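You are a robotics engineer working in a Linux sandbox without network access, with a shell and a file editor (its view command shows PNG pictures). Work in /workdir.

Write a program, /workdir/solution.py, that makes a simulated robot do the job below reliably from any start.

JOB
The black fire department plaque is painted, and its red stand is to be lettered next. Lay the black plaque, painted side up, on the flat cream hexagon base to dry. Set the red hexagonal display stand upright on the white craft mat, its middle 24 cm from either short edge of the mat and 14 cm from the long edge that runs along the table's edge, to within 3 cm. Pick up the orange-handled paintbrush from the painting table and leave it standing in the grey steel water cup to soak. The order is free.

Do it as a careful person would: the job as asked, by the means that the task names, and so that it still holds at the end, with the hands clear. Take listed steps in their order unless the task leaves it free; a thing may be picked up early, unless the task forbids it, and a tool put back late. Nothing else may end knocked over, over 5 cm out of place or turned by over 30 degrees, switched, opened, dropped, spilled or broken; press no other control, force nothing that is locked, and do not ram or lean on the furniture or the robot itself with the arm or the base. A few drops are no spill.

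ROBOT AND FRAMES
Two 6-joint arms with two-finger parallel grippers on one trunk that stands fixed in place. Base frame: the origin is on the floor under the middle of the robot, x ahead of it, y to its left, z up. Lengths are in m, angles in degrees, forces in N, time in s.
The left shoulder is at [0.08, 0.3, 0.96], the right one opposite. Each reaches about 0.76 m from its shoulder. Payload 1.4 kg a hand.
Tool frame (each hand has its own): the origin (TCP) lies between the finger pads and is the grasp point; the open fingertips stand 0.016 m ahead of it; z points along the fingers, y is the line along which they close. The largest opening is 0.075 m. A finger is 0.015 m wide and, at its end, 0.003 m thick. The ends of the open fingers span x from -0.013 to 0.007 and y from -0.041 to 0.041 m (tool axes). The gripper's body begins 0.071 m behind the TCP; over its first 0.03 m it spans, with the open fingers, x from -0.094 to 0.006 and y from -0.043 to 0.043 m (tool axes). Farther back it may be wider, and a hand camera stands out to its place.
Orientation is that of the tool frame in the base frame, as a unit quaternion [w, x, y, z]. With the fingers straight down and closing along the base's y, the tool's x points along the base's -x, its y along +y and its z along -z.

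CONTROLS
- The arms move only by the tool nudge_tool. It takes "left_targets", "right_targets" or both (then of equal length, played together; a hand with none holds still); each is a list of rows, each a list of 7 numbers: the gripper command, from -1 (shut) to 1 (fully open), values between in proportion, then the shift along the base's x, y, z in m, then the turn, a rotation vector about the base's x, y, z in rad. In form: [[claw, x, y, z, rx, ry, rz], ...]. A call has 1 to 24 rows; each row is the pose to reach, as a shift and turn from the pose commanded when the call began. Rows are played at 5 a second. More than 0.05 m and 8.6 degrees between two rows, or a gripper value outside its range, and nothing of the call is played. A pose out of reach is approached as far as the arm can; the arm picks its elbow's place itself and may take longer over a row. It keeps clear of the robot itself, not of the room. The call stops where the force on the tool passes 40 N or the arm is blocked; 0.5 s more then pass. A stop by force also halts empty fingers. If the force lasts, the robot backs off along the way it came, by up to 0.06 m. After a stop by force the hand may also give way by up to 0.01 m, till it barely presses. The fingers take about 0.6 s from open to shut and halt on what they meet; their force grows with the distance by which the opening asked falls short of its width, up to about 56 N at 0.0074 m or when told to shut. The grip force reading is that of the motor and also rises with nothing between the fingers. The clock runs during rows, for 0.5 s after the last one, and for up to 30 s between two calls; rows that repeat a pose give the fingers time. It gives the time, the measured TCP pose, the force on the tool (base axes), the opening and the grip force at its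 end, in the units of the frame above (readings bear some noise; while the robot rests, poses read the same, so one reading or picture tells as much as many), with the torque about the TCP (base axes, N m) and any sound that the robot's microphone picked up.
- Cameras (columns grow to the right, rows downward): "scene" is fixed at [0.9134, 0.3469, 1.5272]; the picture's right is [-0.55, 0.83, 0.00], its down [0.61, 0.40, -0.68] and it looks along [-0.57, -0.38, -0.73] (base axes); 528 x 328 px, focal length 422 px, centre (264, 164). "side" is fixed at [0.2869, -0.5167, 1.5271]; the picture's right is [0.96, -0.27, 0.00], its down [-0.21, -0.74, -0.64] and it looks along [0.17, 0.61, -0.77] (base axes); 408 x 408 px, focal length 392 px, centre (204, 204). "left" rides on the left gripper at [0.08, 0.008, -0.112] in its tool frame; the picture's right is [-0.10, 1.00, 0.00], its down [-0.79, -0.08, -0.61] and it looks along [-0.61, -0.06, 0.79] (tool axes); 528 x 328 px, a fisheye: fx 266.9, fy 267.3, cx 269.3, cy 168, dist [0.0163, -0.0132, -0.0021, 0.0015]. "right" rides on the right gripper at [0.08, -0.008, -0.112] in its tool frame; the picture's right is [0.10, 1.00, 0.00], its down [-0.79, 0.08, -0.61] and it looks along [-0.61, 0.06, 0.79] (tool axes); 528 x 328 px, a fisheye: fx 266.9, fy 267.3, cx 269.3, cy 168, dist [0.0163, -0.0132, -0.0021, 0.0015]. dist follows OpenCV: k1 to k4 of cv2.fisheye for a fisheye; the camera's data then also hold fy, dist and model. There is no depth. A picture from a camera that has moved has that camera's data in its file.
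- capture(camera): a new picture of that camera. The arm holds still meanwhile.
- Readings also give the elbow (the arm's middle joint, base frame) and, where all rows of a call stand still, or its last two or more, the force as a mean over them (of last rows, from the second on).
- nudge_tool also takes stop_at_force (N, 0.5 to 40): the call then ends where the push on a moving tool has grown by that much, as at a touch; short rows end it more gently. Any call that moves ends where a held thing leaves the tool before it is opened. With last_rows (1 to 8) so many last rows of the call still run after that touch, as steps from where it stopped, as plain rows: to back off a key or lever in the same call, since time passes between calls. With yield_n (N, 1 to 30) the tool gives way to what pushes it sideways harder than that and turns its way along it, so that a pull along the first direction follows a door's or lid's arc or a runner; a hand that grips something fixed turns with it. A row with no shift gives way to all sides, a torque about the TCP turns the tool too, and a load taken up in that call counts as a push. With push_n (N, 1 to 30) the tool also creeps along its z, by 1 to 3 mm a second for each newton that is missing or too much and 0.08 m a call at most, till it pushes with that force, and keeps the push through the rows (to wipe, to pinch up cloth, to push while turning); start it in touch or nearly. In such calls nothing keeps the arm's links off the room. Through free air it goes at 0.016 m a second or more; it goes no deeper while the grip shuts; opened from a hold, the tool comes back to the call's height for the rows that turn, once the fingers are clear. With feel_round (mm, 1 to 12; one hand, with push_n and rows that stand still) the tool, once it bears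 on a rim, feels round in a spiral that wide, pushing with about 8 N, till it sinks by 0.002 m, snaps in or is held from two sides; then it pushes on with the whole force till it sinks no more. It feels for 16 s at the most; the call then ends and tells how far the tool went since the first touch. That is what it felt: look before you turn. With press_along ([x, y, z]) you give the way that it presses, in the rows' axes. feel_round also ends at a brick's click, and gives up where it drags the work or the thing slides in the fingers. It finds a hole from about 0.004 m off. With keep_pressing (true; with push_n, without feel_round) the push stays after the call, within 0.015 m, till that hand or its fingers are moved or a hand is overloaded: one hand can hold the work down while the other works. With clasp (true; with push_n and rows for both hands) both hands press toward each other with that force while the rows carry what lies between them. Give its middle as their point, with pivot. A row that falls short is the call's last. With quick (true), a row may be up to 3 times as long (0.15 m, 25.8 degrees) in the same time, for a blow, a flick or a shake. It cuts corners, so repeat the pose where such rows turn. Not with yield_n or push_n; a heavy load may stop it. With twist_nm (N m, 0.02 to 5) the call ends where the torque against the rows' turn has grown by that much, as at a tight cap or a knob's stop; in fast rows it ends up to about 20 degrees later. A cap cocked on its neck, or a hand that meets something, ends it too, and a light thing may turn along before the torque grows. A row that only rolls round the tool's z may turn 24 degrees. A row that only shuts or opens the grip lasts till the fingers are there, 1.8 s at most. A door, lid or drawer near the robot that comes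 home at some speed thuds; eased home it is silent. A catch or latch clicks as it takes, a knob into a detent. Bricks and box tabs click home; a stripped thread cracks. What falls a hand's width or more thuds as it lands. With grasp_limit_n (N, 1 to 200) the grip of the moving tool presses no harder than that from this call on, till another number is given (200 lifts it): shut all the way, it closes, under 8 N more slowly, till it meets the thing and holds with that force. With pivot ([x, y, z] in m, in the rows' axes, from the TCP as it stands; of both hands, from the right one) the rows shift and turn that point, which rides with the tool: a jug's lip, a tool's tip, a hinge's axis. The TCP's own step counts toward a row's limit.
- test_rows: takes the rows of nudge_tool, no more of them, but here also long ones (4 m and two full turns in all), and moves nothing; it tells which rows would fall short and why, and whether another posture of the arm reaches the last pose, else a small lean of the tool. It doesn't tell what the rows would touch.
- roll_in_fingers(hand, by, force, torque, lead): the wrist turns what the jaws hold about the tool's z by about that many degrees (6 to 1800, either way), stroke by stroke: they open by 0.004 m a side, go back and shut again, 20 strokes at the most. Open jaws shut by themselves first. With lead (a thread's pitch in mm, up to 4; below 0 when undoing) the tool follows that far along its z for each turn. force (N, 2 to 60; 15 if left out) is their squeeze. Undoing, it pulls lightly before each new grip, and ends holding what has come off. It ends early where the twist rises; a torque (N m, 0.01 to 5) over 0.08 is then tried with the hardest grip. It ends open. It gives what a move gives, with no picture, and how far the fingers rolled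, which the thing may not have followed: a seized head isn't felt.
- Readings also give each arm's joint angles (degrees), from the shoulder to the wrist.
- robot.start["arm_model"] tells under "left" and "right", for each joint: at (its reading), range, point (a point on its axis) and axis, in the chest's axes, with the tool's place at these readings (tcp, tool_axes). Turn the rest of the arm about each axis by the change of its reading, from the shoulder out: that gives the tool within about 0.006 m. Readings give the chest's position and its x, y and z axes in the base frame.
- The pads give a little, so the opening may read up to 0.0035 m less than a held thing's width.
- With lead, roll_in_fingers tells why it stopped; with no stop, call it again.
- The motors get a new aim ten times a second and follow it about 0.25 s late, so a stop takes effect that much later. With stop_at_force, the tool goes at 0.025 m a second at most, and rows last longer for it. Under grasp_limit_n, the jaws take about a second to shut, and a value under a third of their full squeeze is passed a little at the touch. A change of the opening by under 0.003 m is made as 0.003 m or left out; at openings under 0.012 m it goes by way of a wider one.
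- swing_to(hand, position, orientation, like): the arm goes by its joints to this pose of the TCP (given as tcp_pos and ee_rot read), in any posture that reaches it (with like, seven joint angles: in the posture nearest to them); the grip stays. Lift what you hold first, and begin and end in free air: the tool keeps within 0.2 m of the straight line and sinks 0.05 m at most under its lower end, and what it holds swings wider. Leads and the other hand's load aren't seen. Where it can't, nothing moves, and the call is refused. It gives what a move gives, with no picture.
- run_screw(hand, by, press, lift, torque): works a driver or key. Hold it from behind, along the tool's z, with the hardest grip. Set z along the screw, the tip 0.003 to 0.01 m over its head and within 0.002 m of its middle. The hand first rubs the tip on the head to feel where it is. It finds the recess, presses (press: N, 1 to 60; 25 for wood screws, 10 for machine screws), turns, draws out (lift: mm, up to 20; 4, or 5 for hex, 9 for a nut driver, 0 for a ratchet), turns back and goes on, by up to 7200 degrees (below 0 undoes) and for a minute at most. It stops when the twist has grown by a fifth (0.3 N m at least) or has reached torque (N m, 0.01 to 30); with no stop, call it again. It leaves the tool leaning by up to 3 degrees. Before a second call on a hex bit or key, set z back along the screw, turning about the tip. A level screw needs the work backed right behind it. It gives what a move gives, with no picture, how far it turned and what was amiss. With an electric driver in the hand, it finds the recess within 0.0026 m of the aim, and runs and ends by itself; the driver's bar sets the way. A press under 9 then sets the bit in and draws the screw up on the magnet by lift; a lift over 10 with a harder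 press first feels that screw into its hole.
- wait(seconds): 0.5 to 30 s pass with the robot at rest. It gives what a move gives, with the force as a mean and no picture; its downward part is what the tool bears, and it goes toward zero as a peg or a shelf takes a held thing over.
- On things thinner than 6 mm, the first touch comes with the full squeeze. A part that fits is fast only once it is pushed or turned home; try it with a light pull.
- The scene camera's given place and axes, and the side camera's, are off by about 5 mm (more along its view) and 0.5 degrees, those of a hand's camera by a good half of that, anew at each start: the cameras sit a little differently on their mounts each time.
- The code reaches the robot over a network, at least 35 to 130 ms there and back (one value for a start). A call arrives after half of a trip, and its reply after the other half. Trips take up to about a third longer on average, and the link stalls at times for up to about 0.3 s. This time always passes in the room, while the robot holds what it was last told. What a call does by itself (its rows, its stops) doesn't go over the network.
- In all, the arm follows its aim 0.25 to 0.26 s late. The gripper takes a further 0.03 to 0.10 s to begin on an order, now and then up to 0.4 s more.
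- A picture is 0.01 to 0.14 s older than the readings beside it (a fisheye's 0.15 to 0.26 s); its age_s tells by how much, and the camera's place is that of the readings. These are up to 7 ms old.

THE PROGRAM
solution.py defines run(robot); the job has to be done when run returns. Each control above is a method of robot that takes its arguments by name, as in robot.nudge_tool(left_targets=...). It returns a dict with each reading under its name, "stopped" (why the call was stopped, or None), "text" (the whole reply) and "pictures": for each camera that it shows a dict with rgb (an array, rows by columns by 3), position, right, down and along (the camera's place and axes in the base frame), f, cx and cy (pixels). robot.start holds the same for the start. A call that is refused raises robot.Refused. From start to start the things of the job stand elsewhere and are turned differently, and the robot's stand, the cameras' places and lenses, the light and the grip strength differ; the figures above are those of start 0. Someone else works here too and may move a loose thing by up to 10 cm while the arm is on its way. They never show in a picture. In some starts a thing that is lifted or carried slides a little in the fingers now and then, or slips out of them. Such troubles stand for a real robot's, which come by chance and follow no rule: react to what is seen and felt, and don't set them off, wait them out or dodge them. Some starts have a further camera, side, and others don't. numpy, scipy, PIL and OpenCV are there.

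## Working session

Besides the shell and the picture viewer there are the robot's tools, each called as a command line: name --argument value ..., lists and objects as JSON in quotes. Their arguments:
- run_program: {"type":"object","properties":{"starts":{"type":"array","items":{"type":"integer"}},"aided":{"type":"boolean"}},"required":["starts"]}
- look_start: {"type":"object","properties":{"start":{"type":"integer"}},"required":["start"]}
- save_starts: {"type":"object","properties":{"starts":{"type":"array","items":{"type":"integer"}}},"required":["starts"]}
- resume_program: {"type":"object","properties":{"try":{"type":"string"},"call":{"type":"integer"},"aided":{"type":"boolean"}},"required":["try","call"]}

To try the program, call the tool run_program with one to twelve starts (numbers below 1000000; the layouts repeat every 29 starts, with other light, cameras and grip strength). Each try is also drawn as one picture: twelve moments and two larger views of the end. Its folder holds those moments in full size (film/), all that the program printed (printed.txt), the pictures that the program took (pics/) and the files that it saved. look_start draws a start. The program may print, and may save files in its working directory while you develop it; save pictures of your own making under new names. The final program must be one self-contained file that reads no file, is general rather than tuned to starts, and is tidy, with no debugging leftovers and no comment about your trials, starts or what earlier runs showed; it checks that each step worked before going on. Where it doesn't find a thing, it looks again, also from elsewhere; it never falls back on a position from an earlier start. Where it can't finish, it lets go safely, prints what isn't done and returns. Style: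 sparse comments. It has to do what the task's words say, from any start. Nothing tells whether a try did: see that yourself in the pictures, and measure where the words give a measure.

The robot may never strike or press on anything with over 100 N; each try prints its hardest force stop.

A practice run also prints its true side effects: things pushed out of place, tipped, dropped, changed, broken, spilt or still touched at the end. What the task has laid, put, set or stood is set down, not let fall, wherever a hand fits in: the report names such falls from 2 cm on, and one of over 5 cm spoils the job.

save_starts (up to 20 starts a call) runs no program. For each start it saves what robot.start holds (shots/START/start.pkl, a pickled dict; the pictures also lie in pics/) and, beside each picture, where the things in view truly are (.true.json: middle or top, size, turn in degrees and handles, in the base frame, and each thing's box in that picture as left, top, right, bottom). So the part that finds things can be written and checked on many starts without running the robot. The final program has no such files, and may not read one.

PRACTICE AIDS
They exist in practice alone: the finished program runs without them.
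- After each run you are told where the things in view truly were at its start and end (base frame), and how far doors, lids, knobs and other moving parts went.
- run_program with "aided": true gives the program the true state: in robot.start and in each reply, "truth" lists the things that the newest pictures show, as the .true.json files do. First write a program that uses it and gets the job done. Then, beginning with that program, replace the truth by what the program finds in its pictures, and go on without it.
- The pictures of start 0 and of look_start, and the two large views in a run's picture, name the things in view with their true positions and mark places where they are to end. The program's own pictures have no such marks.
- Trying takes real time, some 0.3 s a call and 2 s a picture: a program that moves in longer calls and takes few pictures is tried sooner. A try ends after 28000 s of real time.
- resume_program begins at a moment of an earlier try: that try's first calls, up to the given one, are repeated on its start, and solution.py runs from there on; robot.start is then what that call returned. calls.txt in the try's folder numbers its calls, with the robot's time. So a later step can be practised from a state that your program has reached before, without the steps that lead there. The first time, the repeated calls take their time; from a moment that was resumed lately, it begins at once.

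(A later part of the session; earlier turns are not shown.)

```bash
cd /workdir && sed -n 1,520p solution.py
```

```text
"""Lay the plaque on the hexagon base, set the stand on the mat and stand the brush in the cup.

Everything is measured in the frame of the craft mat: origin at its middle, x along its long
edges, y away from the table's edge, z up. The mat's print also calibrates cameras and arms.
"""
from collections import namedtuple
from functools import cached_property
from itertools import product

import cv2
import numpy as np
from scipy.spatial.transform import Rotation

UP = np.array([0.0, 0.0, 1.0])
DEG = np.pi / 180


# ---------------------------------------------------------------- geometry

def length(v):
    return np.linalg.norm(v, axis=-1)


def unit(v):
    v = np.asarray(v, float)
    return v / (length(v)[..., None] + 1e-12)


def along(amount, axis):
    return np.asarray(amount, float)[..., None] * np.asarray(axis, float)


def level(angle):
    return along(np.cos(angle), [1, 0, 0]) + along(np.sin(angle), [0, 1, 0])


def wrap(angle, period=2 * np.pi):
    return (angle + period / 2) % period - period / 2


def rot(vector):
    vector = np.asarray(vector, float)
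    angle = length(vector)[..., None, None]
    K = np.cross(np.eye(3), unit(vector)[..., None, :])
    return np.eye(3) + np.sin(angle) * K + (1 - np.cos(angle)) * K @ K


def rotvec(R):
    return Rotation.from_matrix(R.reshape(-1, 3, 3)).as_rotvec().reshape(R.shape[:-1])


def back(R):
    return np.swapaxes(R, -1, -2)


def turned(R, v):
    return (R @ np.asarray(v, float)[..., None])[..., 0]


def pose(R, p):
    T = np.zeros(np.broadcast_shapes(np.shape(R)[:-2], np.shape(p)[:-1]) + (4, 4))
    T[..., :3, :3], T[..., :3, 3], T[..., 3, 3] = R, p, 1
    return T


def flat_pose(place, z=0.0):
    """The pose of something that stands level at place = (x, y, turn)."""
    place = np.asarray(place, float)
    return pose(rot(along(place[..., 2], UP)), place * [1, 1, 0] + UP * z)


def place_of(T):
    return np.array([T[0, 3], T[1, 3], np.arctan2(T[1, 0], T[0, 0])])


def inv(T):
    R = back(T[..., :3, :3])
    return pose(R, -turned(R, T[..., :3, 3]))


def apply(T, points):
    """All of the points (n, 3) under each of the poses."""
    return np.asarray(points, float) @ back(T[..., :3, :3]) + T[..., None, :3, 3]


def shifted(T, shift):
    return pose(T[..., :3, :3], T[..., :3, 3] + shift)


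def nudged(T, step):
    return pose(rot(step[..., 3:]) @ T[..., :3, :3], T[..., :3, 3] + step[..., :3])


def step_between(A, B):
    """Shift and rotation vector that take pose A to pose B."""
    turn = rotvec(B[..., :3, :3] @ back(A[..., :3, :3]))
    return np.concatenate([B[..., :3, 3] - A[..., :3, 3], turn], -1)


def apart(A, B):
    """How far two poses differ, a turn counting as the shift of a point 6 cm out."""
    step = step_between(A, B)
    return np.maximum(length(step[..., :3]), 0.06 * length(step[..., 3:]))


def downward(heading, lean):
    """Tool axes with the fingers down and leaning toward heading, the way the camera faces."""
    return rot(along(heading, UP)) @ rot(along(lean, [0, -1, 0])) @ np.diag([-1.0, 1.0, -1.0])


def grid(*axes):
    return [a.ravel() for a in np.meshgrid(*axes, indexing="ij")]


def rectangle(a, b):
    return np.array([[a, -b], [a, b], [-a, b], [-a, -b]]) / 2


def polygon(radius, n):
    return level(np.arange(n) * 2 * np.pi / n)[:, :2] * radius


def outline(corners, step, z=0.0):
    """Points along a counter-clockwise polygon, as (point, outward normal) pairs."""
    out = []
    for a, b in zip(corners, np.roll(corners, -1, 0)):
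        n, d = max(1, round(length(b - a) / step)), unit(b - a)
        out += [[[*(a + (b - a) * (k + 0.5) / n), z], [d[1], -d[0], 0]] for k in range(n)]
    return np.array(out)


class Chain:
    """Forward and closed-form inverse kinematics of one arm, from the robot's own model."""

    def __init__(self, model, chest):
        used = length(np.array(model["axis"])) > 0.5
        self.q0 = np.radians(model["at"])[used]
        self.limits = np.radians(model["range"])[used]
        self.axes = A = unit(np.array(model["axis"])[used])
        self.points = P = np.array(model["point"])[used] + chest
        axes = Rotation.from_matrix(np.array(model["tool_axes"]).T).as_matrix()
        self.home = pose(axes, np.array(model["tcp"]) + chest)
        wrist = P[5] + A[5] * np.dot(P[4] - P[5], A[5])
        self.wrist_in_tool = apply(inv(self.home), [wrist])[0]
        self.ahead = unit(np.cross(A[1], UP))
        self.links = self.in_plane(np.diff([*P[:4], wrist], axis=0))

    def in_plane(self, v):
        return v @ self.ahead + 1j * v[..., 2]

    def frames(self, q):
        T, out = np.eye(4), []
        for k, (axis, point) in enumerate(zip(self.axes, self.points)):
            R = rot(along(q[..., k] - self.q0[k], axis))
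            T = T @ pose(R, point - R @ point)
            out.append(T)
        return out

    def forward(self, q):
        return self.frames(q)[-1] @ self.home

    def inverse(self, T):
        """Joint angles with the elbow up; a pose that is too far gives a stretched elbow."""
        A, (shoulder, upper, fore, last) = self.axes, self.links
        w = T[..., :3, :3] @ self.wrist_in_tool + T[..., :3, 3] - self.points[0]
        swing = np.arctan2(w[..., 1], w[..., 0]) - np.arctan2(self.ahead[1], self.ahead[0])
        unswing = rot(along(-swing, UP))
        turn = unswing @ T[..., :3, :3] @ self.home[:3, :3].T
        bend_axis = np.cross(A[1], turn @ A[5]) * np.sign(np.cross(A[1], A[5]) @ A[4])
        pitch = np.angle(self.in_plane(bend_axis) / self.in_plane(A[4]))
        goal = self.in_plane(turned(unswing, w)) - shoulder - last * np.exp(1j * pitch)
        cosine = (abs(goal) ** 2 + abs(upper) ** 2 - abs(fore) ** 2) / (2 * abs(goal) * abs(upper))
        elbow = abs(upper) * np.exp(1j * (np.angle(goal) + np.arccos(np.clip(cosine, -1, 1))))
        a, b = np.angle(elbow / upper), np.angle((goal - elbow) / fore)
        rest = rot(along(pitch, A[1])) @ turn
        bend = np.arctan2(np.cross(A[5], rest @ A[5]) @ A[4], rest @ A[5] @ A[5])
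        side = turned(rot(along(-bend, A[4])), rest @ A[4])
        roll = np.arctan2(np.cross(A[4], side) @ A[5], side @ A[4])
        q = self.q0 + np.stack([swing * A[0][2], -a, a - b, b - pitch, bend, roll], -1)
        middle = self.limits.mean(1)
        return middle + wrap(q - middle)

    def slack(self, q):
        """Least distance (rad) of any joint from its limit or from a singular posture."""
        low, high = self.limits.T.copy()
        low[2] = self.q0[2] + np.angle(self.links[2] / self.links[1]) + 20 * DEG
        low[4], high[4] = low[4] + 10 * DEG, high[4] - 10 * DEG
        return np.minimum(q - low, high - q).min(-1)


# ---------------------------------------------------------------- pictures

def sample(image, pixels, outside=0.0):
    """Bilinear lookup of an image at an array of pixels."""
    flat = np.asarray(pixels, np.float32).reshape(-1, 2)
    n = len(flat)
    flat = np.concatenate([flat, np.zeros((1024 - n % 1024, 2), np.float32)]).reshape(-1, 1024, 2)
    out = cv2.remap(image, flat, None, cv2.INTER_LINEAR, borderValue=outside).reshape((-1,) + image.shape[2:])
    return out[:n].reshape(np.shape(pixels)[:-1] + image.shape[2:])


def blur(image, sigma):
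    return cv2.GaussianBlur(image, (0, 0), sigma)


def gradient(image):
    return np.stack([cv2.Sobel(image, cv2.CV_32F, 1, 0), cv2.Sobel(image, cv2.CV_32F, 0, 1)], -1) / 8


def softened(slope, floor):
    """Slopes scaled so that every clear edge counts about the same."""
    return slope / (length(slope)[..., None] + np.float32(floor))


class View:
    """A picture with its lens and the camera's pose T."""

    def __init__(self, picture):
        self.rgb = np.asarray(picture["rgb"], np.float32)
        self.f = np.array([picture["f"], picture.get("fy", picture["f"])])
        self.c = np.array([picture["cx"], picture["cy"]], float) - 0.5
        self.dist = np.asarray(picture["dist"], float) if picture.get("model") == "fisheye" else None
        axes = np.column_stack([picture["right"], picture["down"], picture["along"]])
        self.told = pose(Rotation.from_matrix(axes).as_matrix(), np.asarray(picture["position"], float))
        self.T = self.told
        self.free = np.ones(self.rgb.shape[:2], np.float32)
        red = np.log(self.rgb[..., 0] + 25)
        self.fine, self.coarse = gradient(blur(red, 0.8)), gradient(blur(red, 1.5))

    @cached_property
    def tones(self):
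        """Measures of colour, blank wherever something hides the table."""
        r, g, b = np.where(self.free[..., None] > 0, blur(self.rgb, 0.7), np.float32("nan")).transpose(2, 0, 1)
        return {"light": np.log(r + g + b + 30), "blue": np.log(b + 15),
                "warm": np.log((r + g + 30) / (2 * b + 30)), "red": (r - g) / (r + 25)}

    @cached_property
    def white(self):
        return np.nanpercentile(self.tones["light"], 97)

    def tone(self, name, points):
        return sample(self.tones[name], self.project(points), np.nan)

    @property
    def eye(self):
        return self.T[:3, 3]

    def bent(self, angle):
        a2, k = angle * angle, self.dist
        return angle * (1 + a2 * (k[0] + a2 * (k[1] + a2 * (k[2] + a2 * k[3]))))

    def project(self, points, T=None):
        T = self.T if T is None else T
        p = (np.asarray(points, float) - T[..., None, :3, 3]) @ T[..., :3, :3]
        if self.dist is None:
            scale = 1 / np.maximum(p[..., 2], 1e-3)
        else:
            r = np.hypot(p[..., 0], p[..., 1]) + 1e-12
            scale = self.bent(np.minimum(np.arctan2(r, p[..., 2]), 1.6)) / r
        return np.clip(p[..., :2] * scale[..., None] * self.f + self.c, -9000, 9000)

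    def hide(self, balls):
        balls = balls[(balls[:, :3] - self.eye) @ self.T[:3, 2] > 0.02]
        radii = 1.1 * self.f[0] * (balls[:, 3] + 0.002) / length(balls[:, :3] - self.eye)
        for (x, y), radius in zip(self.project(balls[:, :3]), radii):
            cv2.circle(self.free, (round(x), round(y)), round(radius), 0, -1)

    def edge_pixels(self, points, tangents, T=None):
        """Pixels of edge points, and the picture's directions across the edges."""
        p = self.project(points, T)
        t = unit(self.project(points + 1e-3 * tangents, T) - p)
        return p, np.stack([-t[..., 1], t[..., 0]], -1)


class Plan:
    """A raster over a level rectangle, to look at pictures from straight above."""

    def __init__(self, low, high, cell):
        self.cell = cell
        self.xy = np.stack(np.meshgrid(*(np.arange(a, b, cell) for a, b in zip(low, high))), -1)

    def points(self, z):
        return np.dstack([self.xy, np.full(self.xy.shape[:2], z)])

    def gather(self, slope, points, normals):
        """For a shape set on each cell, the mean slope along its normals."""
        at = points[:, :2] / self.cell
        half = int(np.abs(at).max()) + 2
        kernel = np.zeros((2 * half + 1, 2 * half + 1, 2), np.float32)
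        np.add.at(kernel, tuple((np.round(at).astype(int) + half).T[::-1]), normals[:, :2] / len(at))
        return sum(cv2.filter2D(slope[..., k], -1, kernel[..., k], borderType=cv2.BORDER_CONSTANT) for k in (0, 1))

    def peaks(self, scores, turns, count, spacing):
        """The best few places (x, y, turn) of a stack of score maps, one map for each turn."""
        best, which, found = np.max(scores, 0), np.argmax(scores, 0), []
        for _ in range(count):
            at = np.unravel_index(best.argmax(), best.shape)
            found.append(np.array([*self.xy[at], turns[which[at]]]))
            best[length(self.xy - self.xy[at]) < spacing] = -np.inf
        return found


# ---------------------------------------------------------------- the mat

TABLE_HEIGHTS = [0.76, 0.70, 0.82, 0.64, 0.88]
MAT_SIZE = (0.471, 0.329)
MAT_MATCHED = 220
MAT_FRAMES = [0.2021, 0.1529, 0.1008, 0.0516]
BADGE_MIDDLE, BADGE_RADII = np.array([0.1625, 0.0004]), np.array([0.0363, 0.0467])


def mat_edges(step):
    """The mat's border and print as points and tangents, with the brighter side on the right."""
    flip = np.array([[1.0], [-1.0]])
    parts = [outline(rectangle(*MAT_SIZE), step) * flip]
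    parts += [outline(rectangle(s, s), step) * flip ** k for k, s in enumerate(MAT_FRAMES)]
    parts.append(outline(polygon(BADGE_RADII, round(0.26 / step)) + BADGE_MIDDLE, step))
    points, normals = np.concatenate(parts).transpose(1, 0, 2)
    return np.array([points, np.cross(UP, normals)])


MAT_EDGES, MAT_EDGES_FEW = mat_edges(0.005), mat_edges(0.015)


def nearest_edges(slope, p, n, reach, floor):
    """Offset along each normal to the likeliest rising edge, and how clear that edge is (0 to 1)."""
    step = max(0.5, reach / 12)
    s = np.arange(-reach - step, reach + 1.01 * step, step)
    g = sample(slope, p[:, None] + s[:, None] * n[:, None])
    rise = (g * n[:, None]).sum(-1)
    rise = np.where(rise > 0.8 * length(g), rise, 0)
    a, b, c = rise[:, :-2], rise[:, 1:-1], rise[:, 2:]
    clear = np.where((b >= a) & (b > c), b / (b + floor), 0)
    k = (clear * np.exp(-0.7 * (s[1:-1] / reach) ** 2)).argmax(1)
    a, b, c, clear = (x[np.arange(len(p)), k] for x in (a, b, c, clear))
    return s[k + 1] + np.clip(0.5 * (a - c) / np.minimum(a - 2 * b + c, -1e-9), -1, 1) * step, clear


def fit_camera(view, T, prior, belief, reaches, edges=MAT_EDGES):
    """Refine a camera pose on known edges; gives pose, matched edge points and information."""
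    points = edges[0]
    for reach in reaches:
        p, n = view.edge_pixels(*edges, T)
        off, clear = nearest_edges(view.coarse if reach > 4 else view.fine, p, n, reach, 0.012)
        clear = clear * sample(view.free, p)
        J = ((view.project(points, nudged(T, np.eye(6) * 1e-4)) - p) * n).sum(-1).T / 1e-4
        pull, step, scale = belief @ step_between(T, prior), np.zeros(6), max(0.6, reach / 3)
        for _ in range(4):
            w = (clear / (1 + ((off - J @ step) / scale) ** 2) / (2 * scale)) ** 2
            information = J.T @ (J * w[:, None])
            step = np.linalg.solve(information + belief, J.T @ (w * off) + pull)
        T = nudged(T, step)
    return T, (clear * np.exp(-0.5 * ((off - J @ step) / 0.8) ** 2)).sum(), information


def belief_of(shift, turn):
    return np.diag([shift ** -2] * 3 + [turn ** -2] * 3)


def search_camera(view, guess):
    """Fit a camera whose pose is known only to several degrees."""
    slope = blur(softened(view.fine, 0.02) * view.free[..., None], 3)
    a = np.arange(-10, 10.1, 1.25) * DEG
    tried = nudged(guess, np.pad(np.column_stack(grid(a, a, a[::2])), ((0, 0), (3, 0))))
    normals = view.edge_pixels(*MAT_EDGES_FEW, guess)[1]
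    scores = (sample(slope, view.project(MAT_EDGES_FEW[0], tried)) * normals).sum((1, 2))
    fits = [fit_camera(view, T, guess, belief_of(0.03, 0.1), [9, 7, 5, 3, 2, 2])
            for T in tried[np.argsort(-scores)[:10]]]
    return max(fits, key=lambda fit: fit[1])


def find_mat(view, z):
    """From one fixed camera: the mat's pose in the base frame, the camera's over it, and the matched points."""
    plan = Plan((-0.2, -0.8), (1.2, 0.8), 0.005)
    from_above = sample(blur(np.log(view.rgb[..., 0] + 25), 0.8), view.project(plan.points(z), view.told))
    slope, turns = blur(softened(gradient(from_above), 0.04), 1.0), np.arange(0, 360, 3) * DEG
    shape = np.array([MAT_EDGES[0], np.cross(MAT_EDGES[1], UP)])
    scores = [plan.gather(slope, *(shape @ rot(UP * turn).T)) for turn in turns]
    fits = []
    for place in plan.peaks(scores, turns, 3, 0.03):
        for flip in (0, np.pi):
            guess = inv(flat_pose(place + [0, 0, flip], z)) @ view.told
            fits.append(fit_camera(view, guess, guess, belief_of(0.03, 1 * DEG), [5, 4, 3, 2, 2]))
    T, matched, _ = max(fits, key=lambda fit: fit[1])
    mat = view.told @ inv(T)
    return flat_pose(place_of(mat), mat[2, 3]), T, matched


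# ---------------------------------------------------------------- room for the hand

OPEN = 0.075
FINGER_END = np.array([[-0.006, 0.0, 0.016], [0.005, 0.0, 0.016]])
BEAM = ([-0.15, -0.46, -0.17], [0.16, 0.46, -0.10])

# Boxes that the hand stays out of: whatever stands beside the mat, bottles behind it, the wall.
KEEP_OUT = np.array([[[0.212, 0, -1], [0.6, 1, 0.056]], [[0.26, -0.022, -1], [0.6, 1, 0.068]],
                     [[-1, -0.165, -1], [-0.235, 1, 0.065]], [[-1, 0.180, -1], [0.6, 1, 0.095]],
                     [[-1, 0.198, -1], [0.6, 1, 0.155]], [[0.6, -2, -1], [2, 2, 2]]])
LOW_THINGS = [0, 0, 2, 0.1]
NO_LOAD = np.zeros((0, 4))


def hand_balls(opening):
    """Balls (x, y, z, radius) that fill the fingers, the gripper's body and its camera."""
    o = opening / 2
    finger = [[0, o + 0.002, 0.010, 0.005], [-0.004, o + 0.003, -0.005, 0.008],
              [-0.006, o + 0.005, -0.025, 0.011], [-0.022, o + 0.005, -0.030, 0.011],
              [-0.008, o + 0.008, -0.055, 0.014], [-0.035, o + 0.008, -0.055, 0.014],
              [-0.060, o + 0.008, -0.065, 0.014], [-0.080, o + 0.008, -0.075, 0.014]]
    rail = [[x, y, -0.087, 0.017] for x in (-0.012, -0.044, -0.078) for y in (-0.034, 0, 0.034)]
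    rest = [[-0.044, 0, -0.125, 0.034], [-0.044, 0, -0.166, 0.036], [0.085, 0, -0.117, 0.021],
            [0.05, 0, -0.117, 0.008], [0.015, 0, -0.117, 0.008]]
    return np.array(finger + list(np.array(finger) * [1, -1, 1, 1]) + rail + rest)


def finger_edges():
    """The outline of the open fingers as the hand's camera sees it: points and tangents."""
    corners = np.array([[0.0052, 0.0248, -0.0505], [0.0052, 0.0076, -0.0085], [0.0052, 0.0035, 0.015],
                        [0.004, 0.0001, 0.0155], [-0.0055, 0.0002, 0.0155], [-0.0432, 0.0027, -0.0205]])
    edges = [[a + (b - a) * (k + 0.5) / n + [0, OPEN / 2, 0], unit(b - a)]
             for a, b, n in zip(corners, corners[1:], (14, 9, 1, 4, 12)) for k in range(n)]
    return np.concatenate([edges, np.array(edges) * [[1, -1, 1], [-1, 1, -1]]]).transpose(1, 0, 2)


def box_gap(points, low, high):
    d = np.maximum(np.asarray(low) - points, points - np.asarray(high))
    return length(np.maximum(d, 0)) + np.minimum(d.max(-1), 0)


def post_gap(points, post):
    """Distance to an upright cylinder (x, y, radius, height)."""
    d = np.stack([length(points[..., :2] - post[:2]) - post[2], points[..., 2] - post[3]], -1)
    return length(np.maximum(d, 0)) + np.minimum(d.max(-1), 0)


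def gap_to_all(points, posts):
    return np.min([box_gap(points, *box) for box in KEEP_OUT] + [post_gap(points, np.array(p)) for p in posts], 0)


def short_of(value, wanted):
    return np.maximum(0, 1 - value / wanted) ** 2


class Trouble(Exception):
    """A step did not work out."""


class Arm:
    """One arm, moved in the mat's frame. Each picture of the mat refines its calibration."""

    # Joint offsets, the mat's shift and turn, the camera's shift and turn on its mount.
    SPREAD = np.r_[np.array([0.3, 0.4, 0.4, 4, 4, 4]) * DEG, [0.015] * 3, 0.7 * DEG, [0.002] * 3, [0.25 * DEG] * 3]
    PLAY = np.array([0.2, 0.6, 0.4, 0.3, 0.3, 0.25]) * DEG

    def __init__(self, robot, side):
        self.robot, self.side, self.mat = robot, side, np.eye(4)
        self.chest = np.array(robot.start["chest position"])
        self.chain = Chain(robot.start["arm_model"][side], self.chest)
        self.note(robot.start)
        self.aim, self.gap = self.reading, OPEN
        self.held, self.hold, self.secure = None, None, True
        pictures = robot.start["pictures"]
        self.mount = inv(self.reading) @ View(pictures.get(side) or self.capture()).told
        self.errors, self.fixes = np.zeros(len(self.SPREAD)), []
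        self.fingers = self.mount, 35, np.zeros((6, 6))

    def note(self, reply):
        w, x, y, z = reply[self.side + "_ee_rot"]
        self.reading = pose(Rotation.from_quat([x, y, z, w]).as_matrix(), np.array(reply[self.side + "_tcp_pos"]))
        self.opening = reply[self.side + "_opening"]

    def capture(self):
        return self.robot.capture(camera=self.side)["pictures"][self.side]

    def mat_pose(self, errors):
        return pose(rot(along(errors[..., 9], UP)) @ self.mat[:3, :3], self.mat[:3, 3] + errors[..., 6:9])

    def tool_at(self, q, errors=None):
        errors = self.errors if errors is None else errors
        return inv(self.mat_pose(errors)) @ self.chain.forward(q + errors[..., :6])

    def camera_at(self, q, errors):
        return self.tool_at(q, errors) @ nudged(self.mount, errors[..., 10:])

    def joints_for(self, T):
        return self.chain.inverse(self.mat_pose(self.errors) @ T) - self.errors[:6]

    @property
    def tool(self):
        return self.tool_at(self.chain.inverse(self.reading))

    @property
    def load(self):
        """Balls in the tool's frame that fill what the hand holds."""
        if self.held is None:
            return NO_LOAD
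        balls = LOADS[self.held]
        return np.column_stack([apply(inv(self.hold), balls[:, :3]), balls[:, 3]])

    @property
    def lag(self):
        return self.reading[2, 3] - self.aim[2, 3]

    @property
    def shoulder(self):
        return apply(inv(self.mat), self.chain.points[:1])[0]

    @property
    def rest(self):
        shoulder = self.chain.points[0] * [1, 1, 0] + self.chest * UP
        return inv(self.mat) @ pose(downward(0, 0), shoulder + [0.22, 0, 0.03])

    @property
    def parked(self):
        return apart(self.tool, self.rest) < 0.04

    def bearing(self, point):
        d = point[:2] - self.shoulder[:2]
        return np.arctan2(d[1], d[0])
```

```bash
cd /workdir && sed -n 520,1050p solution.py
```

```text
    def calibrate(self):
        q, seen, information = (np.array(a) for a in zip(*self.fixes))
        weights = []
        for age, known in enumerate(information[::-1]):
            wander = np.linalg.inv(belief_of(0.0005, 0.12 * DEG)) * min(1 + 2 * age, 8)
            cover = np.linalg.inv(known + belief_of(0.1, 0.5)) + wander
            weights.insert(0, np.linalg.cholesky(np.linalg.inv(cover)).T)
        n, held = len(self.SPREAD), np.eye(len(self.SPREAD))[10:] * self.SPREAD
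        for _ in range(4):
            tried = (self.errors + np.vstack([np.zeros(n), np.diag(self.SPREAD) * 0.01]))[:, None]
            r = turned(np.array(weights), step_between(seen, self.camera_at(q, tried)))
            r = (r / np.sqrt(1 + (length(r[0]) / 5) ** 2)[:, None]).reshape(n + 1, -1)
            J = (r[1:] - r[0]).T / 0.01
            askew = held.T @ self.fingers[2] @ (self.errors[10:] - step_between(self.mount, self.fingers[0]))
            step = np.linalg.solve(J.T @ J + held.T @ self.fingers[2] @ held + np.eye(n),
                                   J.T @ r[0] + askew + self.errors / self.SPREAD)
            self.errors = self.errors - step * self.SPREAD

    def fit_fingers(self, view):
        """Find how the camera sits on its mount from the outline of the open fingers."""
        for x, y in product((0, -0.004, 0.004), repeat=2):
            fit = fit_camera(view, shifted(self.mount, [x, y, 0]), self.mount, belief_of(0.004, 0.3 * DEG),
                             [12, 9, 6, 4, 3, 2], finger_edges())
            self.fingers = max(self.fingers, fit, key=lambda f: f[1])

    def look(self):
        """A picture from the hand's camera; taken again if the mat's print shows the arm still swaying."""
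        for _ in range(3):
            view = View(self.capture())
            q, errors = self.chain.inverse(view.told @ inv(self.mount)), self.errors
            if self.opening > OPEN - 0.001:
                self.fit_fingers(view)
            view.free = self.unhidden(view)
            fit = self.fit_mat(view, self.camera_at(q, errors))
            if fit:
                self.fixes.append((q, fit[0], fit[2]))
                self.calibrate()
            view.T = self.camera_at(q, self.errors)
            if not fit or apart(view.T, fit[0]) < 0.005:
                break
            self.fixes, self.errors, view.T = self.fixes[:-1], errors, fit[0]
            self.note(self.robot.wait(seconds=1))
        return view

    def fit_mat(self, view, guess):
        """The camera's pose by the mat's print, or None if too little of it shows."""
        def in_sight(T):
            return sample(view.free, view.project(MAT_EDGES[0], T)).sum()

        fit = fit_camera(view, guess, guess, belief_of(0.004, 1 * DEG), [7, 5, 3, 2, 2])
        if len(self.fixes) < 2 or fit[1] < 0.3 * in_sight(guess):
            fit = max(fit, search_camera(view, guess), key=lambda f: f[1])
        return fit if fit[1] > max(70, 0.3 * in_sight(fit[0])) else None

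    def unhidden(self, view):
        """One where the picture shows the room, zero where it shows the gripper."""
        o, free = self.opening / 2, np.ones(view.free.shape, np.float32)
        finger = np.array([[0.006, o, 0.016], [-0.006, o, 0.016], [0.006, o + 0.004, 0.016],
                           [-0.094, o, -0.071], [0.006, o + 0.026, -0.066], [0.006, o, -0.1]])
        rail = np.array([[x, y, z] for x in (-0.09, 0.006) for y in (-0.05, 0.05) for z in (-0.069, -0.11)])
        for part in (finger, finger * [1, -1, 1], rail):
            pixels = view.project(np.vstack([part, (part[:, None] + part).reshape(-1, 3) / 2]), self.fingers[0])
            cv2.fillConvexPoly(free, cv2.convexHull(pixels.astype(np.int32)), 0)
        return cv2.erode(free, np.ones((11, 11), np.uint8))

    def room(self, T, posts, gap, load):
        """Joint slack (rad) and clearance (m) of the arm at each of the tool poses T."""
        hand, q = hand_balls(gap), self.joints_for(T)
        forearm = inv(self.mat_pose(self.errors)) @ self.chain.frames(q + self.errors[:6])[3]
        motors = apply(forearm, self.chain.points[3:5])
        points = np.concatenate([apply(T, hand[:, :3]), motors, apply(T, load[:, :3])], -2)
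        bulky = np.r_[hand[:, 2] < -0.05, np.ones(2 + len(load), bool)]
        gaps = [gap_to_all(points, posts), np.where(bulky, points[..., 2] - 0.005, 1),
                box_gap(points @ self.mat[:3, :3].T + self.mat[:3, 3] - self.chest, *BEAM) - 0.01]
        return self.chain.slack(q), (np.min(gaps, 0) - np.r_[hand[:, 3], 0.045, 0.045, load[:, 3]]).min(-1)

    def joints_at(self, T):
        """Where shoulder, elbow and wrist are at the tool pose T."""
        frames = inv(self.mat_pose(self.errors)) @ np.array(self.chain.frames(self.joints_for(T)))
        return apply(frames[1:4], self.chain.points[1:4, None])[:, 0]

    def body(self):
        """Balls that fill the arm and what it carries."""
        joints, hand = self.joints_at(self.tool), np.vstack([hand_balls(self.opening), self.load])
        links = np.linspace(joints[:2], joints[1:], 8).reshape(-1, 3)
        return np.column_stack([np.vstack([links, apply(self.tool, hand[:, :3])]), np.r_[[0.05] * 16, hand[:, 3]]])

    def as_posts(self, T):
        """The arm at tool pose T as upright cylinders, for the other arm to keep clear of."""
        _, elbow, wrist = self.joints_at(T)
        hand = apply(T, [[0, 0, -0.01], [-0.044, 0, -0.08], [-0.044, 0, -0.16], [0.06, 0, -0.115]])
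        return [[x, y, 0.075, z + 0.07] for x, y, z in [elbow, (elbow + wrist) / 2, wrist, *hand]]

    def strain(self, T, posts, gap=OPEN):
        """A cost for each pose of the bare hand: zero with ample room, infinite out of reach."""
        cost = np.full(T.shape[:-2], np.inf)
        near = self.chain.slack(self.joints_for(T)) > 3 * DEG
        if near.any():
            slack, clear = self.room(T[near], posts, gap, NO_LOAD)
            cost[near] = 2 * short_of(slack, 16 * DEG) + 2 * short_of(clear, 0.025)
        return cost

    def play(self, aims, **options):
        claw = float(np.clip(2 * self.gap / OPEN - 1, -1, 1))
        rows = [[claw, *map(float, step)] for step in step_between(self.aim, aims)]
        reply = self.robot.nudge_tool(**{self.side + "_targets": rows}, **options)
        self.note(reply)
        self.aim = aims[-1]
        return reply

    def send(self, aims, **options):
        """Play the aims; a hand that does not get there is left without any push on it."""
        slack = self.chain.slack(self.chain.inverse(np.concatenate([[self.aim], aims])))
        if slack.min() < min(slack[0] - DEG, -4 * DEG):
            raise Trouble(f"the {self.side} arm does not reach")
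        for k in range(0, len(aims), 24):
            reply = self.play(aims[k:k + 24], **options)
            off = step_between(self.aim, self.reading)
            if reply["stopped"] or "out of reach" in reply["text"]:
                self.note(self.robot.wait(seconds=1))
                self.aim = self.reading
                self.secure &= "left the tool" not in reply["text"]
                raise Trouble(reply["stopped"] or f"the {self.side} arm fell short")
            if length(off[:3]) > 0.03 or length(off[3:]) > 6 * DEG:
                self.play(nudged(self.aim, off * np.linspace(0, 1, 9)[1:, None]))
                raise Trouble(f"the {self.side} hand has met something")

    def follow(self, path, pace):
        """Play a dense path of tool poses, starting from the present aim, at `pace` metres a row."""
        aims = self.chain.forward(self.joints_for(path))
        lead = step_between(aims[0], self.aim) * np.linspace(1, 0, len(aims))[:, None]
        aims = nudged(aims, lead)
        steps = step_between(aims[:-1], aims[1:])
        way = np.r_[0, np.cumsum(np.maximum(length(steps[:, :3]), 0.27 * length(steps[:, 3:])))]
        rows = int(way[-1] / pace) + 2
        eased = np.linspace(0, 1, rows + 1)[1:]
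        at = np.interp((eased - np.sin(2 * np.pi * eased) * 0.06) * way[-1], way, np.arange(len(way)))
        k = np.minimum(at.astype(int), len(steps) - 1)
        aims = nudged(aims[k], steps[k] * (at - k)[:, None])
        self.send(np.concatenate([aims, aims[-1:]]))

    def slide(self, goal, pace=0.012):
        """A straight move from the readings to the goal that allows for the joints' play."""
        now, end = self.chain.inverse(self.reading), self.joints_for(goal)
        lead = self.chain.inverse(self.aim) - now
        way = np.clip((end - now) / (0.4 * DEG), -1, 1)
        lead += way * np.maximum(0, self.PLAY - lead * np.sign(way))
        start = self.chain.forward(now + lead)
        step = step_between(start, self.chain.forward(end + lead))
        rows = int(max(length(step[:3]), 0.27 * length(step[3:])) / pace) + 1
        self.send(nudged(start, step * np.r_[np.arange(1, rows + 1) / rows, 1][:, None]))

    def settle(self, goal, within=0.0015):
        for _ in range(4):
            off = step_between(self.tool, goal)
            if length(off[:2]) < within and abs(off[2]) < 2 * within and length(off[3:]) < 500 * DEG * within:
                return
            self.slide(goal)

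    def rise(self, height, pace=0.02):
        self.slide(shifted(self.tool, UP * height), pace)

    def set_jaws(self, gap, force=None):
        self.gap = gap
        self.send(np.array([self.aim] * 3), **({"grasp_limit_n": force} if force else {}))

    def touch_down(self, goal, early=0.003, late=0.009):
        """Lower the tool from some 3 cm until it bears on something; gives its height over the goal."""
        free = 0.006
        for height in (0.02, 0.012):
            if self.lag < 0.016:
                self.slide(shifted(goal, UP * min(height, self.tool[2, 3] - goal[2, 3] - 0.002)), 0.008)
            free = np.clip(self.lag, free, 0.012)
        for _ in range(14):
            height = self.tool[2, 3] - goal[2, 3]
            if height < -late or self.lag > free + (0.0045 if height < early else 0.012):
                break
            if height > 0.004 and self.lag < free + 0.003:
                self.slide(shifted(goal, UP * (height - 0.005)), 0.005)
            else:
                self.send(shifted(self.aim, along([-0.004, -0.004], UP)))
        return self.tool[2, 3] - goal[2, 3]

    def routes(self, start, goal, upright):
        """Batches of candidate paths: plain ones, arches over them, then detours by the joints."""
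        t = np.linspace(0, 1, 41)
        step, a, b = step_between(start, goal), self.joints_for(start), self.joints_for(goal)
        plain = [nudged(start, step * t[:, None])]
        if upright:
            other_way = nudged(start, np.r_[step[:3], UP * (step[5] - 2 * np.pi * np.sign(step[5]))] * t[:, None])
            plain.append(nudged(other_way, step_between(other_way[-1], goal) * t[:, None]))
        else:
            plain.append(self.tool_at(a + (b - a) * t[:, None]))
        plain = np.array(plain)
        yield plain
        late = plain[:, np.round(np.clip((t - 0.2) / 0.6, 0, 1) * 40).astype(int)]
        arches = (plain, np.sin(np.pi * t) ** 2), (late, np.clip(2.5 - abs(5 * t - 2.5), 0, 1))
        yield np.concatenate([shifted(paths, along(rise * shape, UP))
                              for rise in (0.015, 0.03, 0.06, 0.10, 0.15) for paths, shape in arches])
        if not upright:
            waves = np.sin(np.pi * t[:, None] * [1, 2, 3]) / [1, 2, 4]
            for bends in np.random.default_rng(0).normal(0, [8, 10, 10, 20, 20, 20], (3, 150, 3, 6)) * DEG:
                yield self.tool_at(a + (b - a) * t[:, None] + waves @ bends)

    def route(self, start, goal, posts, upright):
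        """The best path between two poses, and a cost that grows as the way gets tight."""
        best = None, np.inf
        for paths in self.routes(start, goal, upright):
            q = self.joints_for(paths)
            paths = paths[(self.chain.slack(q[:, 3:]).min(1) > 0) & (abs(np.diff(q, axis=1)).max((1, 2)) < 25 * DEG)]
            if len(paths):
                clear, ramp = self.room(paths, posts, self.gap or self.opening, self.load)[1], np.arange(41) * 0.002
                wanted = np.minimum(0.03, np.minimum(clear[:, :1] + ramp, clear[:, -1:] + ramp[::-1]))
                detour = length(np.diff(paths[..., :3, 3], axis=1)).sum(1) - length(goal[:3, 3] - start[:3, 3])
                rise = paths[..., 2, 3].max(1) - max(start[2, 3], goal[2, 3])
                cost = (np.maximum(0, wanted - clear).max(1) / 0.015) ** 2 + detour + 3 * rise
                best = min(best, (paths[cost.argmin()], cost.min()), key=lambda route: route[1])
            if best[1] < 0.5:
                break
        return best

    def travel(self, goal, posts, upright=False, pace=0.028):
        path, cost = self.route(self.tool, goal, posts, upright)
        if cost > 6:
            raise Trouble(f"no clear way for the {self.side} arm")
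        self.follow(path, pace)

    def viewpoint(self, target, posts, aside=0.0, distance=0.3, over=(20, 14, 8)):
        """Cost and pose of a view with the target so many degrees over the picture's middle."""
        turn, lean, far, above = grid(np.arange(-90, 91, 15) * DEG, np.arange(0, 41, 10) * DEG,
                                      [1, 1.15, 1.3, 1.5], np.array(over) * DEG)
        R = downward(self.bearing(target) + aside + turn, lean)
        sight = turned(self.mount[:3, :3], np.column_stack([0 * above, -np.sin(above), np.cos(above)]))
        T = pose(R, target - turned(R, self.mount[:3, 3] + sight * (distance * far)[:, None]))
        cost = self.strain(T, posts + [LOW_THINGS]) + 0.8 * turn ** 2 + lean + (far - 1) - above
        return cost.min(), T[cost.argmin()]


# ---------------------------------------------------------------- finding the things

PLAQUE = (0.061, 0.074, 0.004)
BASE_RADIUS, BASE_HEIGHT = 0.042, 0.014
STAND_RADIUS, STAND_FOOT, STAND_HEIGHT = 0.051, 0.014, 0.075
BRUSH_LENGTH, BRUSH_RADIUS, HANDLE_ENDS = 0.180, 0.0045, (-0.09, 0.05)
CUP_RADIUS, CUP_RIM = 0.041, 0.088
STAGES = [(3.5, 0.004), (1.8, 0.0025), (1, 0.0015), (0.4, 0.0015)]
WORKTOP = np.array([[-0.24, -0.17], [0.56, 0.2]])


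def hexagon_top(radius, z):
    return np.concatenate([outline(polygon(radius * k / 4, 6), 0.003, z)[:, 0] for k in (1, 2, 3, 4)])


# Points on top of the low things, on which a dropped plaque may come to lie.
TOPS = {"base": hexagon_top(BASE_RADIUS, BASE_HEIGHT), "stand": hexagon_top(STAND_RADIUS, STAND_FOOT),
        "brush": along(np.linspace(-0.06, 0.06, 40), [1, 0, 0]) + UP * 1.7 * BRUSH_RADIUS}


def lying(T):
    return T[2, 2] > 0.9


def soft(difference, floor):
    return difference / (abs(difference) + floor)


def silhouette(view, T, tone, corners, height, spread):
    """Tone just inside less tone just outside the outline of an upright prism at each pose."""
    points, normals = outline(corners, 0.022 if spread > 0.004 else 0.009).transpose(1, 0, 2)
    points, normals = apply(T, points), normals @ back(T[:, :3, :3])
    points += along(((view.eye - points) * normals).sum(-1) < 0, UP * height)
    return view.tone(tone, points - normals * spread) - view.tone(tone, points + normals * spread)


def ridge(view, tone, points, axis, width):
    """How far the tone along a rod stands out from both of its sides; the sign tells which way."""
    aside = unit(np.cross(axis, points - view.eye)) * width
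    middle = view.tone(tone, points)
    a, b = middle - view.tone(tone, points + aside), middle - view.tone(tone, points - aside)
    return np.maximum(np.minimum(a, b), 0) + np.minimum(np.maximum(a, b), 0)


def on_brush(T, places):
    return apply(T, along(places, [1, 0, 0]) + UP * BRUSH_RADIUS)


def paint_cues(view, T, spread):
    x, y = grid(np.linspace(-0.022, 0.022, 7), np.linspace(-0.026, 0.026, 7))
    face = apply(T, np.column_stack([x, y, 0 * x + PLAQUE[2]]))
    return soft(np.maximum(view.tone("warm", face) - 0.15, 0), 0.1)


def plaque_cues(view, T, spread):
    """A dark outline round a face that is partly, but not all, in warm paint."""
    edge = soft(-silhouette(view, T, "blue", rectangle(*PLAQUE[:2]), PLAQUE[2], spread), 0.3)
    if spread > 0.004:
        return edge
    paint = paint_cues(view, T, spread)
    paint = (np.nansum(paint, -1) + 0.3) / (np.isfinite(paint).sum(-1) + 1)
    return edge - (np.maximum(0.18 - paint, 0) + 1.5 * np.maximum(paint - 0.62, 0))[:, None]


def base_cues(view, T, spread):
    """A cream outline, with darker side faces under a plain top."""
    corners = polygon(BASE_RADIUS, 6)
    points, normals = outline(corners, 0.021, BASE_HEIGHT).transpose(1, 0, 2)
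    points, normals = apply(T, points), normals @ back(T[:, :3, :3])
    facing = (unit(view.eye - points) * normals).sum(-1) > 0.25
    brim, face = points - normals * (spread + 0.001), points - UP * BASE_HEIGHT / 2
    shade = np.minimum(soft(view.tone("blue", brim) - view.tone("blue", face), 0.15),
                       soft(view.tone("warm", face) - view.tone("warm", brim) + 0.1, 0.03))
    top = apply(T, np.pad(polygon(0.024, 8), ((0, 0), (0, 1)), constant_values=BASE_HEIGHT))
    warm, red = view.tone("warm", top), view.tone("red", top)
    rough = np.nan_to_num(soft(abs(warm - np.roll(warm, 1, 1)), 0.1) + (red > 0.3)).mean(-1, keepdims=True)
    edge = soft(silhouette(view, T, "warm", corners, BASE_HEIGHT, spread), 0.04)
    return np.concatenate([edge, np.where(facing, 1.5 * shade, np.nan)], -1) - rough


def stand_cues(view, T, spread):
    return soft(silhouette(view, T, "red", polygon(STAND_RADIUS, 6), STAND_FOOT, spread), 0.25)


def frame_cues(view, T, spread):
    """The rods of the two A-frames on the stand."""
    cues = []
    for x, (low, high) in product((-0.013, 0.013), ((-0.027, -0.006), (0.033, 0.009))):
        points = apply(T, np.linspace([x, low, 0.016], [x, high, 0.069], 8)[1:])
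        axis = unit(points[:, -1:] - points[:, :1])
        aside = unit(np.cross(axis, points - view.eye)) * spread
        cues.append(np.max([abs(ridge(view, "red", points + k * aside, axis, 0.004)) for k in (-1, 0, 1)], 0))
    return soft(np.concatenate(cues, -1), 0.1)


def handle_cues(view, T, spread, count=6, end=HANDLE_ENDS[1]):
    points = on_brush(T, np.linspace(HANDLE_ENDS[0] + 0.008, end - 0.008, count))
    return soft(ridge(view, "red", points, T[:, None, :3, 0], 0.005 + spread), 0.2)


def brush_cues(view, T, spread):
    if spread > 0.004:
        return handle_cues(view, T, spread)
    inward = np.array([1, -1]) * np.array([[1], [2], [4]]) * spread
    inside, outside = (view.tone("red", on_brush(T, (HANDLE_ENDS + k * inward).ravel())) for k in (1, -1))
    return np.concatenate([handle_cues(view, T, spread - 0.001, 16), soft(inside - outside, 0.2)], -1)


def soaking_cues(view, T, spread):
    """The part of the handle that sticks out of the cup."""
    return handle_cues(view, T, spread, 10, -0.01)


def bristle_cues(view, T, spread):
    """Positive where the ferrule and the handle's thick part are at the end that the pose claims."""
    def both_ends(places, cue):
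        return cue(on_brush(T, places)) - cue(on_brush(T, sum(HANDLE_ENDS) - places))

    def metal(points):
        return soft(abs(ridge(view, "light", points, axis, 0.004)), 0.1)

    def girth(points):
        aside = unit(np.cross(axis, points - view.eye))
        return sum(np.maximum(view.tone("red", points + aside * k) - 0.15, 0) for k in (-0.0045, -0.003, 0.003, 0.0045))

    axis = T[:, None, :3, 0]
    return np.hstack([both_ends(np.linspace(0.057, 0.084, 8), metal), both_ends(np.linspace(0.015, 0.04, 8), girth)])


def cup_cues(view, T, spread):
    """The dark mouth inside the rim, and the two walls."""
    middle, out = T[:, None, :3, 3], level(np.arange(20) * np.pi / 10)
    rim = middle + out * (CUP_RADIUS - 0.001) + UP * CUP_RIM
    inward = -out * (0.002 + 2 * spread)
    mouth = view.tone("light", rim + out * max(0, spread - 0.002)) - view.tone("light", rim + inward)
    aside = unit(np.cross(middle - view.eye, UP)) * np.repeat([1, -1], 4)[:, None]
    wall = middle + aside * CUP_RADIUS + along(np.tile([0.012, 0.03, 0.048, 0.066], 2), UP)
    walls = view.tone("light", wall + aside * (spread + 0.001)) - view.tone("light", wall - aside * (spread + 0.001))
    front = middle + unit((view.eye - middle) * [1, 1, 0]) * CUP_RADIUS + along([0.015, 0.04, 0.065], UP)
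    pale = np.nan_to_num(view.tone("light", front) > view.white - 0.7).mean(-1, keepdims=True)
    return soft(np.concatenate([mouth, walls], -1), 0.08) - 0.5 * pale


def judge(cues, views, T, spread=0.0015):
    """The mean cue at each pose, shrunk where little of the thing is in sight."""
    total, sight, doubt = np.zeros((3, len(T)))
    for view in views:
        for k in range(0, len(T), 4000):
            part = slice(k, k + 4000)
            found = cues(view, T[part], spread)
            weight = np.minimum(1.5, view.f[0] / 1000 / length(T[part, :3, 3] - view.eye))
            total[part] += weight * np.nan_to_num(found).mean(-1)
            sight[part] += weight * np.isfinite(found).mean(-1)
            doubt[part] = np.maximum(doubt[part], 0.4 * weight)
    return total / (sight + doubt)


def refine(cues, views, start, moves, stages=STAGES):
    """Hill-climb from a pose by the given small steps, which are in the thing's own frame."""
    T, tries = start, np.column_stack(grid(*[[0, -1, 1, -2, 2]] * len(moves))) @ moves
    for scale, spread in stages:
        for _ in range(3):
            poses = T @ nudged(np.eye(4), tries * scale)
            scores = judge(cues, views, poses, spread)
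            best = np.argmax(scores - 2 * apart(start, poses))
            T = poses[best]
            if best == 0:
                break
    return T, scores[best]


# How a thing is recognised: its cues, the turn after which its outline repeats, the search's step in turn,
# cues for its way round, the score that counts as seen, and a bonus for being where it was.
Kind = namedtuple("Kind", "cues period step marks sure trust")
KINDS = {
    "plaque": Kind(plaque_cues, 180 * DEG, 15 * DEG, None, 0.3, 0.1),
    "base": Kind(base_cues, 60 * DEG, 15 * DEG, None, 0.18, 0.16),
    "stand": Kind(stand_cues, 60 * DEG, 15 * DEG, frame_cues, 0.22, 0.1),
    "cup": Kind(cup_cues, 360 * DEG, 360 * DEG, None, 0.25, 0.06),
    "brush": Kind(brush_cues, 180 * DEG, 5 * DEG, bristle_cues, 0.28, 0.1),
}


def about_middle(name, turns):
    """Turns of a thing round the upright through the middle of what shows of it."""
    middle = pose(np.eye(3), [np.mean(HANDLE_ENDS) if name == "brush" else 0, 0, 0])
    return middle @ flat_pose(along(turns, UP)) @ inv(middle)


def propped(T, props):
    """How the plaque lies at T's place: on the table, and on those of the points that are under it."""
    flat = flat_pose(place_of(T))
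    points = apply(inv(flat), props)
    under = points[(abs(points[:, :2]) < np.array(PLAQUE[:2]) / 2).all(1)]
    points = np.vstack([under, np.pad(rectangle(*PLAQUE[:2]), ((0, 0), (0, 1)))])
    slopes = np.column_stack(grid(*[np.linspace(-0.4, 0.4, 41)] * 2))
    heights = (points[:, 2] - slopes @ points[:, :2].T).max(1)
    k = np.argmin(heights + 1e-4 * length(slopes))
    return flat @ pose(rot([slopes[k, 1], -slopes[k, 0], 0]), UP * heights[k])


def follow_up(name, views, T, stages=STAGES):
    """The pose that fits best near T, and its score."""
    moves = np.diag([0.001, 0.001, 0, 0, 0, 0 if name == "cup" else KINDS[name].step / 9])
    return refine(KINDS[name].cues, views, T, moves[moves.any(1)], stages)


def around(T, reach):
    return np.clip(T[:2, 3] + [[-reach], [reach]], *WORKTOP)


def search(name, views, area, z=0.0):
    """The best fitting poses of a thing that rests at height z within the area, with their scores."""
    kind, step = KINDS[name], 0.004 if name == "brush" else 0.007
    cells = flat_pose(np.column_stack(grid(*(np.arange(a, b + step, step) for a, b in area.T), 0.0)), z)
    if name == "brush":
        red = judge(lambda view, T, _: view.tone("red", on_brush(T, [np.mean(HANDLE_ENDS)])), views, cells)
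        cells = cells[np.argsort(-red)[:600]]
    poses = (cells[:, None] @ about_middle(name, np.arange(0, kind.period - 0.01, kind.step))).reshape(-1, 4, 4)
    scores, fits = judge(kind.cues, views, poses, 0.005), []
    for _ in range(5):
        best = poses[scores.argmax()]
        fits.append(follow_up(name, views, best))
        scores[length(poses[:, :3, 3] - best[:3, 3]) < 0.015] = -1
    return fits


def oriented(name, views, T, last, votes):
    """Of the poses with the same outline, the one that the finer marks have spoken for since it last moved."""
    kind = KINDS[name]
    turns = np.arange(0, 6.28, kind.period)
    ways = T @ about_middle(name, turns)
    if last is not None:
        ways = np.roll(ways, -np.argmax(ways[:, :3, 0] @ last[:3, 0]), 0)
        votes = 0.8 * votes * (apart(ways[0], last) < 0.02) + 0.05 * np.cos(turns)
    votes = votes + (judge(kind.marks, views, ways) if kind.marks else 0 * turns)
    return ways[votes.argmax()], np.roll(votes, -votes.argmax())


def right_way_up(name, views, T):
    """Whether the plaque shows its paint and the stand its frames."""
    cues, least = {"plaque": (paint_cues, 0.04), "stand": (frame_cues, 0.08)}.get(name, (None, 0))
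    return cues is None or judge(cues, views, T[None])[0] > least


def brush_on_tip(cup, toward, slant, spin, at_rim):
    """Brush poses with the tip on the cup's floor and the handle so far off its middle at the rim."""
    R = rot(along(toward, UP)) @ rot(along(slant + np.pi / 2, [0, 1, 0])) @ rot(along(spin, [1, 0, 0]))
    tip = cup[:3, 3] + 0.003 * UP + level(toward) * (at_rim - CUP_RIM * np.tan(slant))[:, None]
    return pose(R, tip - turned(R, [BRUSH_LENGTH / 2, 0, BRUSH_RADIUS]))


def search_cup(views, cup):
    """The best fitting pose of the brush leaning in the cup, and its score."""
    poses = brush_on_tip(cup, *grid(np.arange(0, 360, 2) * DEG, np.arange(20, 44, 2) * DEG, 0, [0.033, 0.037, 0.041]))
    scores = judge(soaking_cues, views, poses)
    return poses[scores.argmax()], scores.max()


def search_hand(views, tool, hold):
    """The best fitting pose of the held brush, which may have slid or swung in the fingers."""
    swing, slide = grid(np.arange(-45, 46, 3) * DEG, np.arange(-0.02, 0.021, 0.01))
    poses = tool @ pose(rot(along(swing, [0, 1, 0])), 0) @ inv(hold) @ pose(np.eye(3), along(slide, [1, 0, 0]))
    scores = judge(handle_cues, views, poses, 0.005) - 0.1 * abs(swing) - 2 * abs(slide)
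    return refine(brush_cues, views, poses[scores.argmax()], np.diag([0.0015] * 3 + [0, 0.6 * DEG, 0])[[0, 1, 2, 4]])


# ---------------------------------------------------------------- grasps and placings

STAND_GOAL = np.array([0.0, 0.14 - MAT_SIZE[1] / 2])
APPROACH_GAP = {"plaque": OPEN, "stand": 0.058, "brush": 0.036}
LOADS = {
    "plaque": np.column_stack(grid(np.linspace(-0.024, 0.024, 4), np.linspace(-0.03, 0.03, 5), 0.006, 0.008)),
    "stand": np.array([[x, y, 0.01, 0.01] for x, y in polygon(STAND_RADIUS - 0.008, 6)]),
    "brush": np.column_stack(grid(np.linspace(-0.09, 0.09, 7), 0, BRUSH_RADIUS, BRUSH_RADIUS)),
}

# Poses to put a thing at, a cost for each, the height of the way in, and what stands about there.
Goals = namedtuple("Goals", "poses costs rise posts")
Carry = namedtuple("Carry", "cost arm hold placing")


def pinch(heading, lean, spot):
    """Tool poses whose finger ends rest on the surface at spot."""
    R = downward(heading, lean)
    ends = apply(pose(R, np.zeros(3)), FINGER_END)
    low = ends[..., 2].min(-1)
    share = np.maximum(0.004 - (ends[..., 2] - low[..., None]), 0.0005)
    middle = (ends * share[..., None]).sum(-2) / share.sum(-1)[..., None]
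    return pose(R, spot - middle * [1, 1, 0] - along(low, UP))
```

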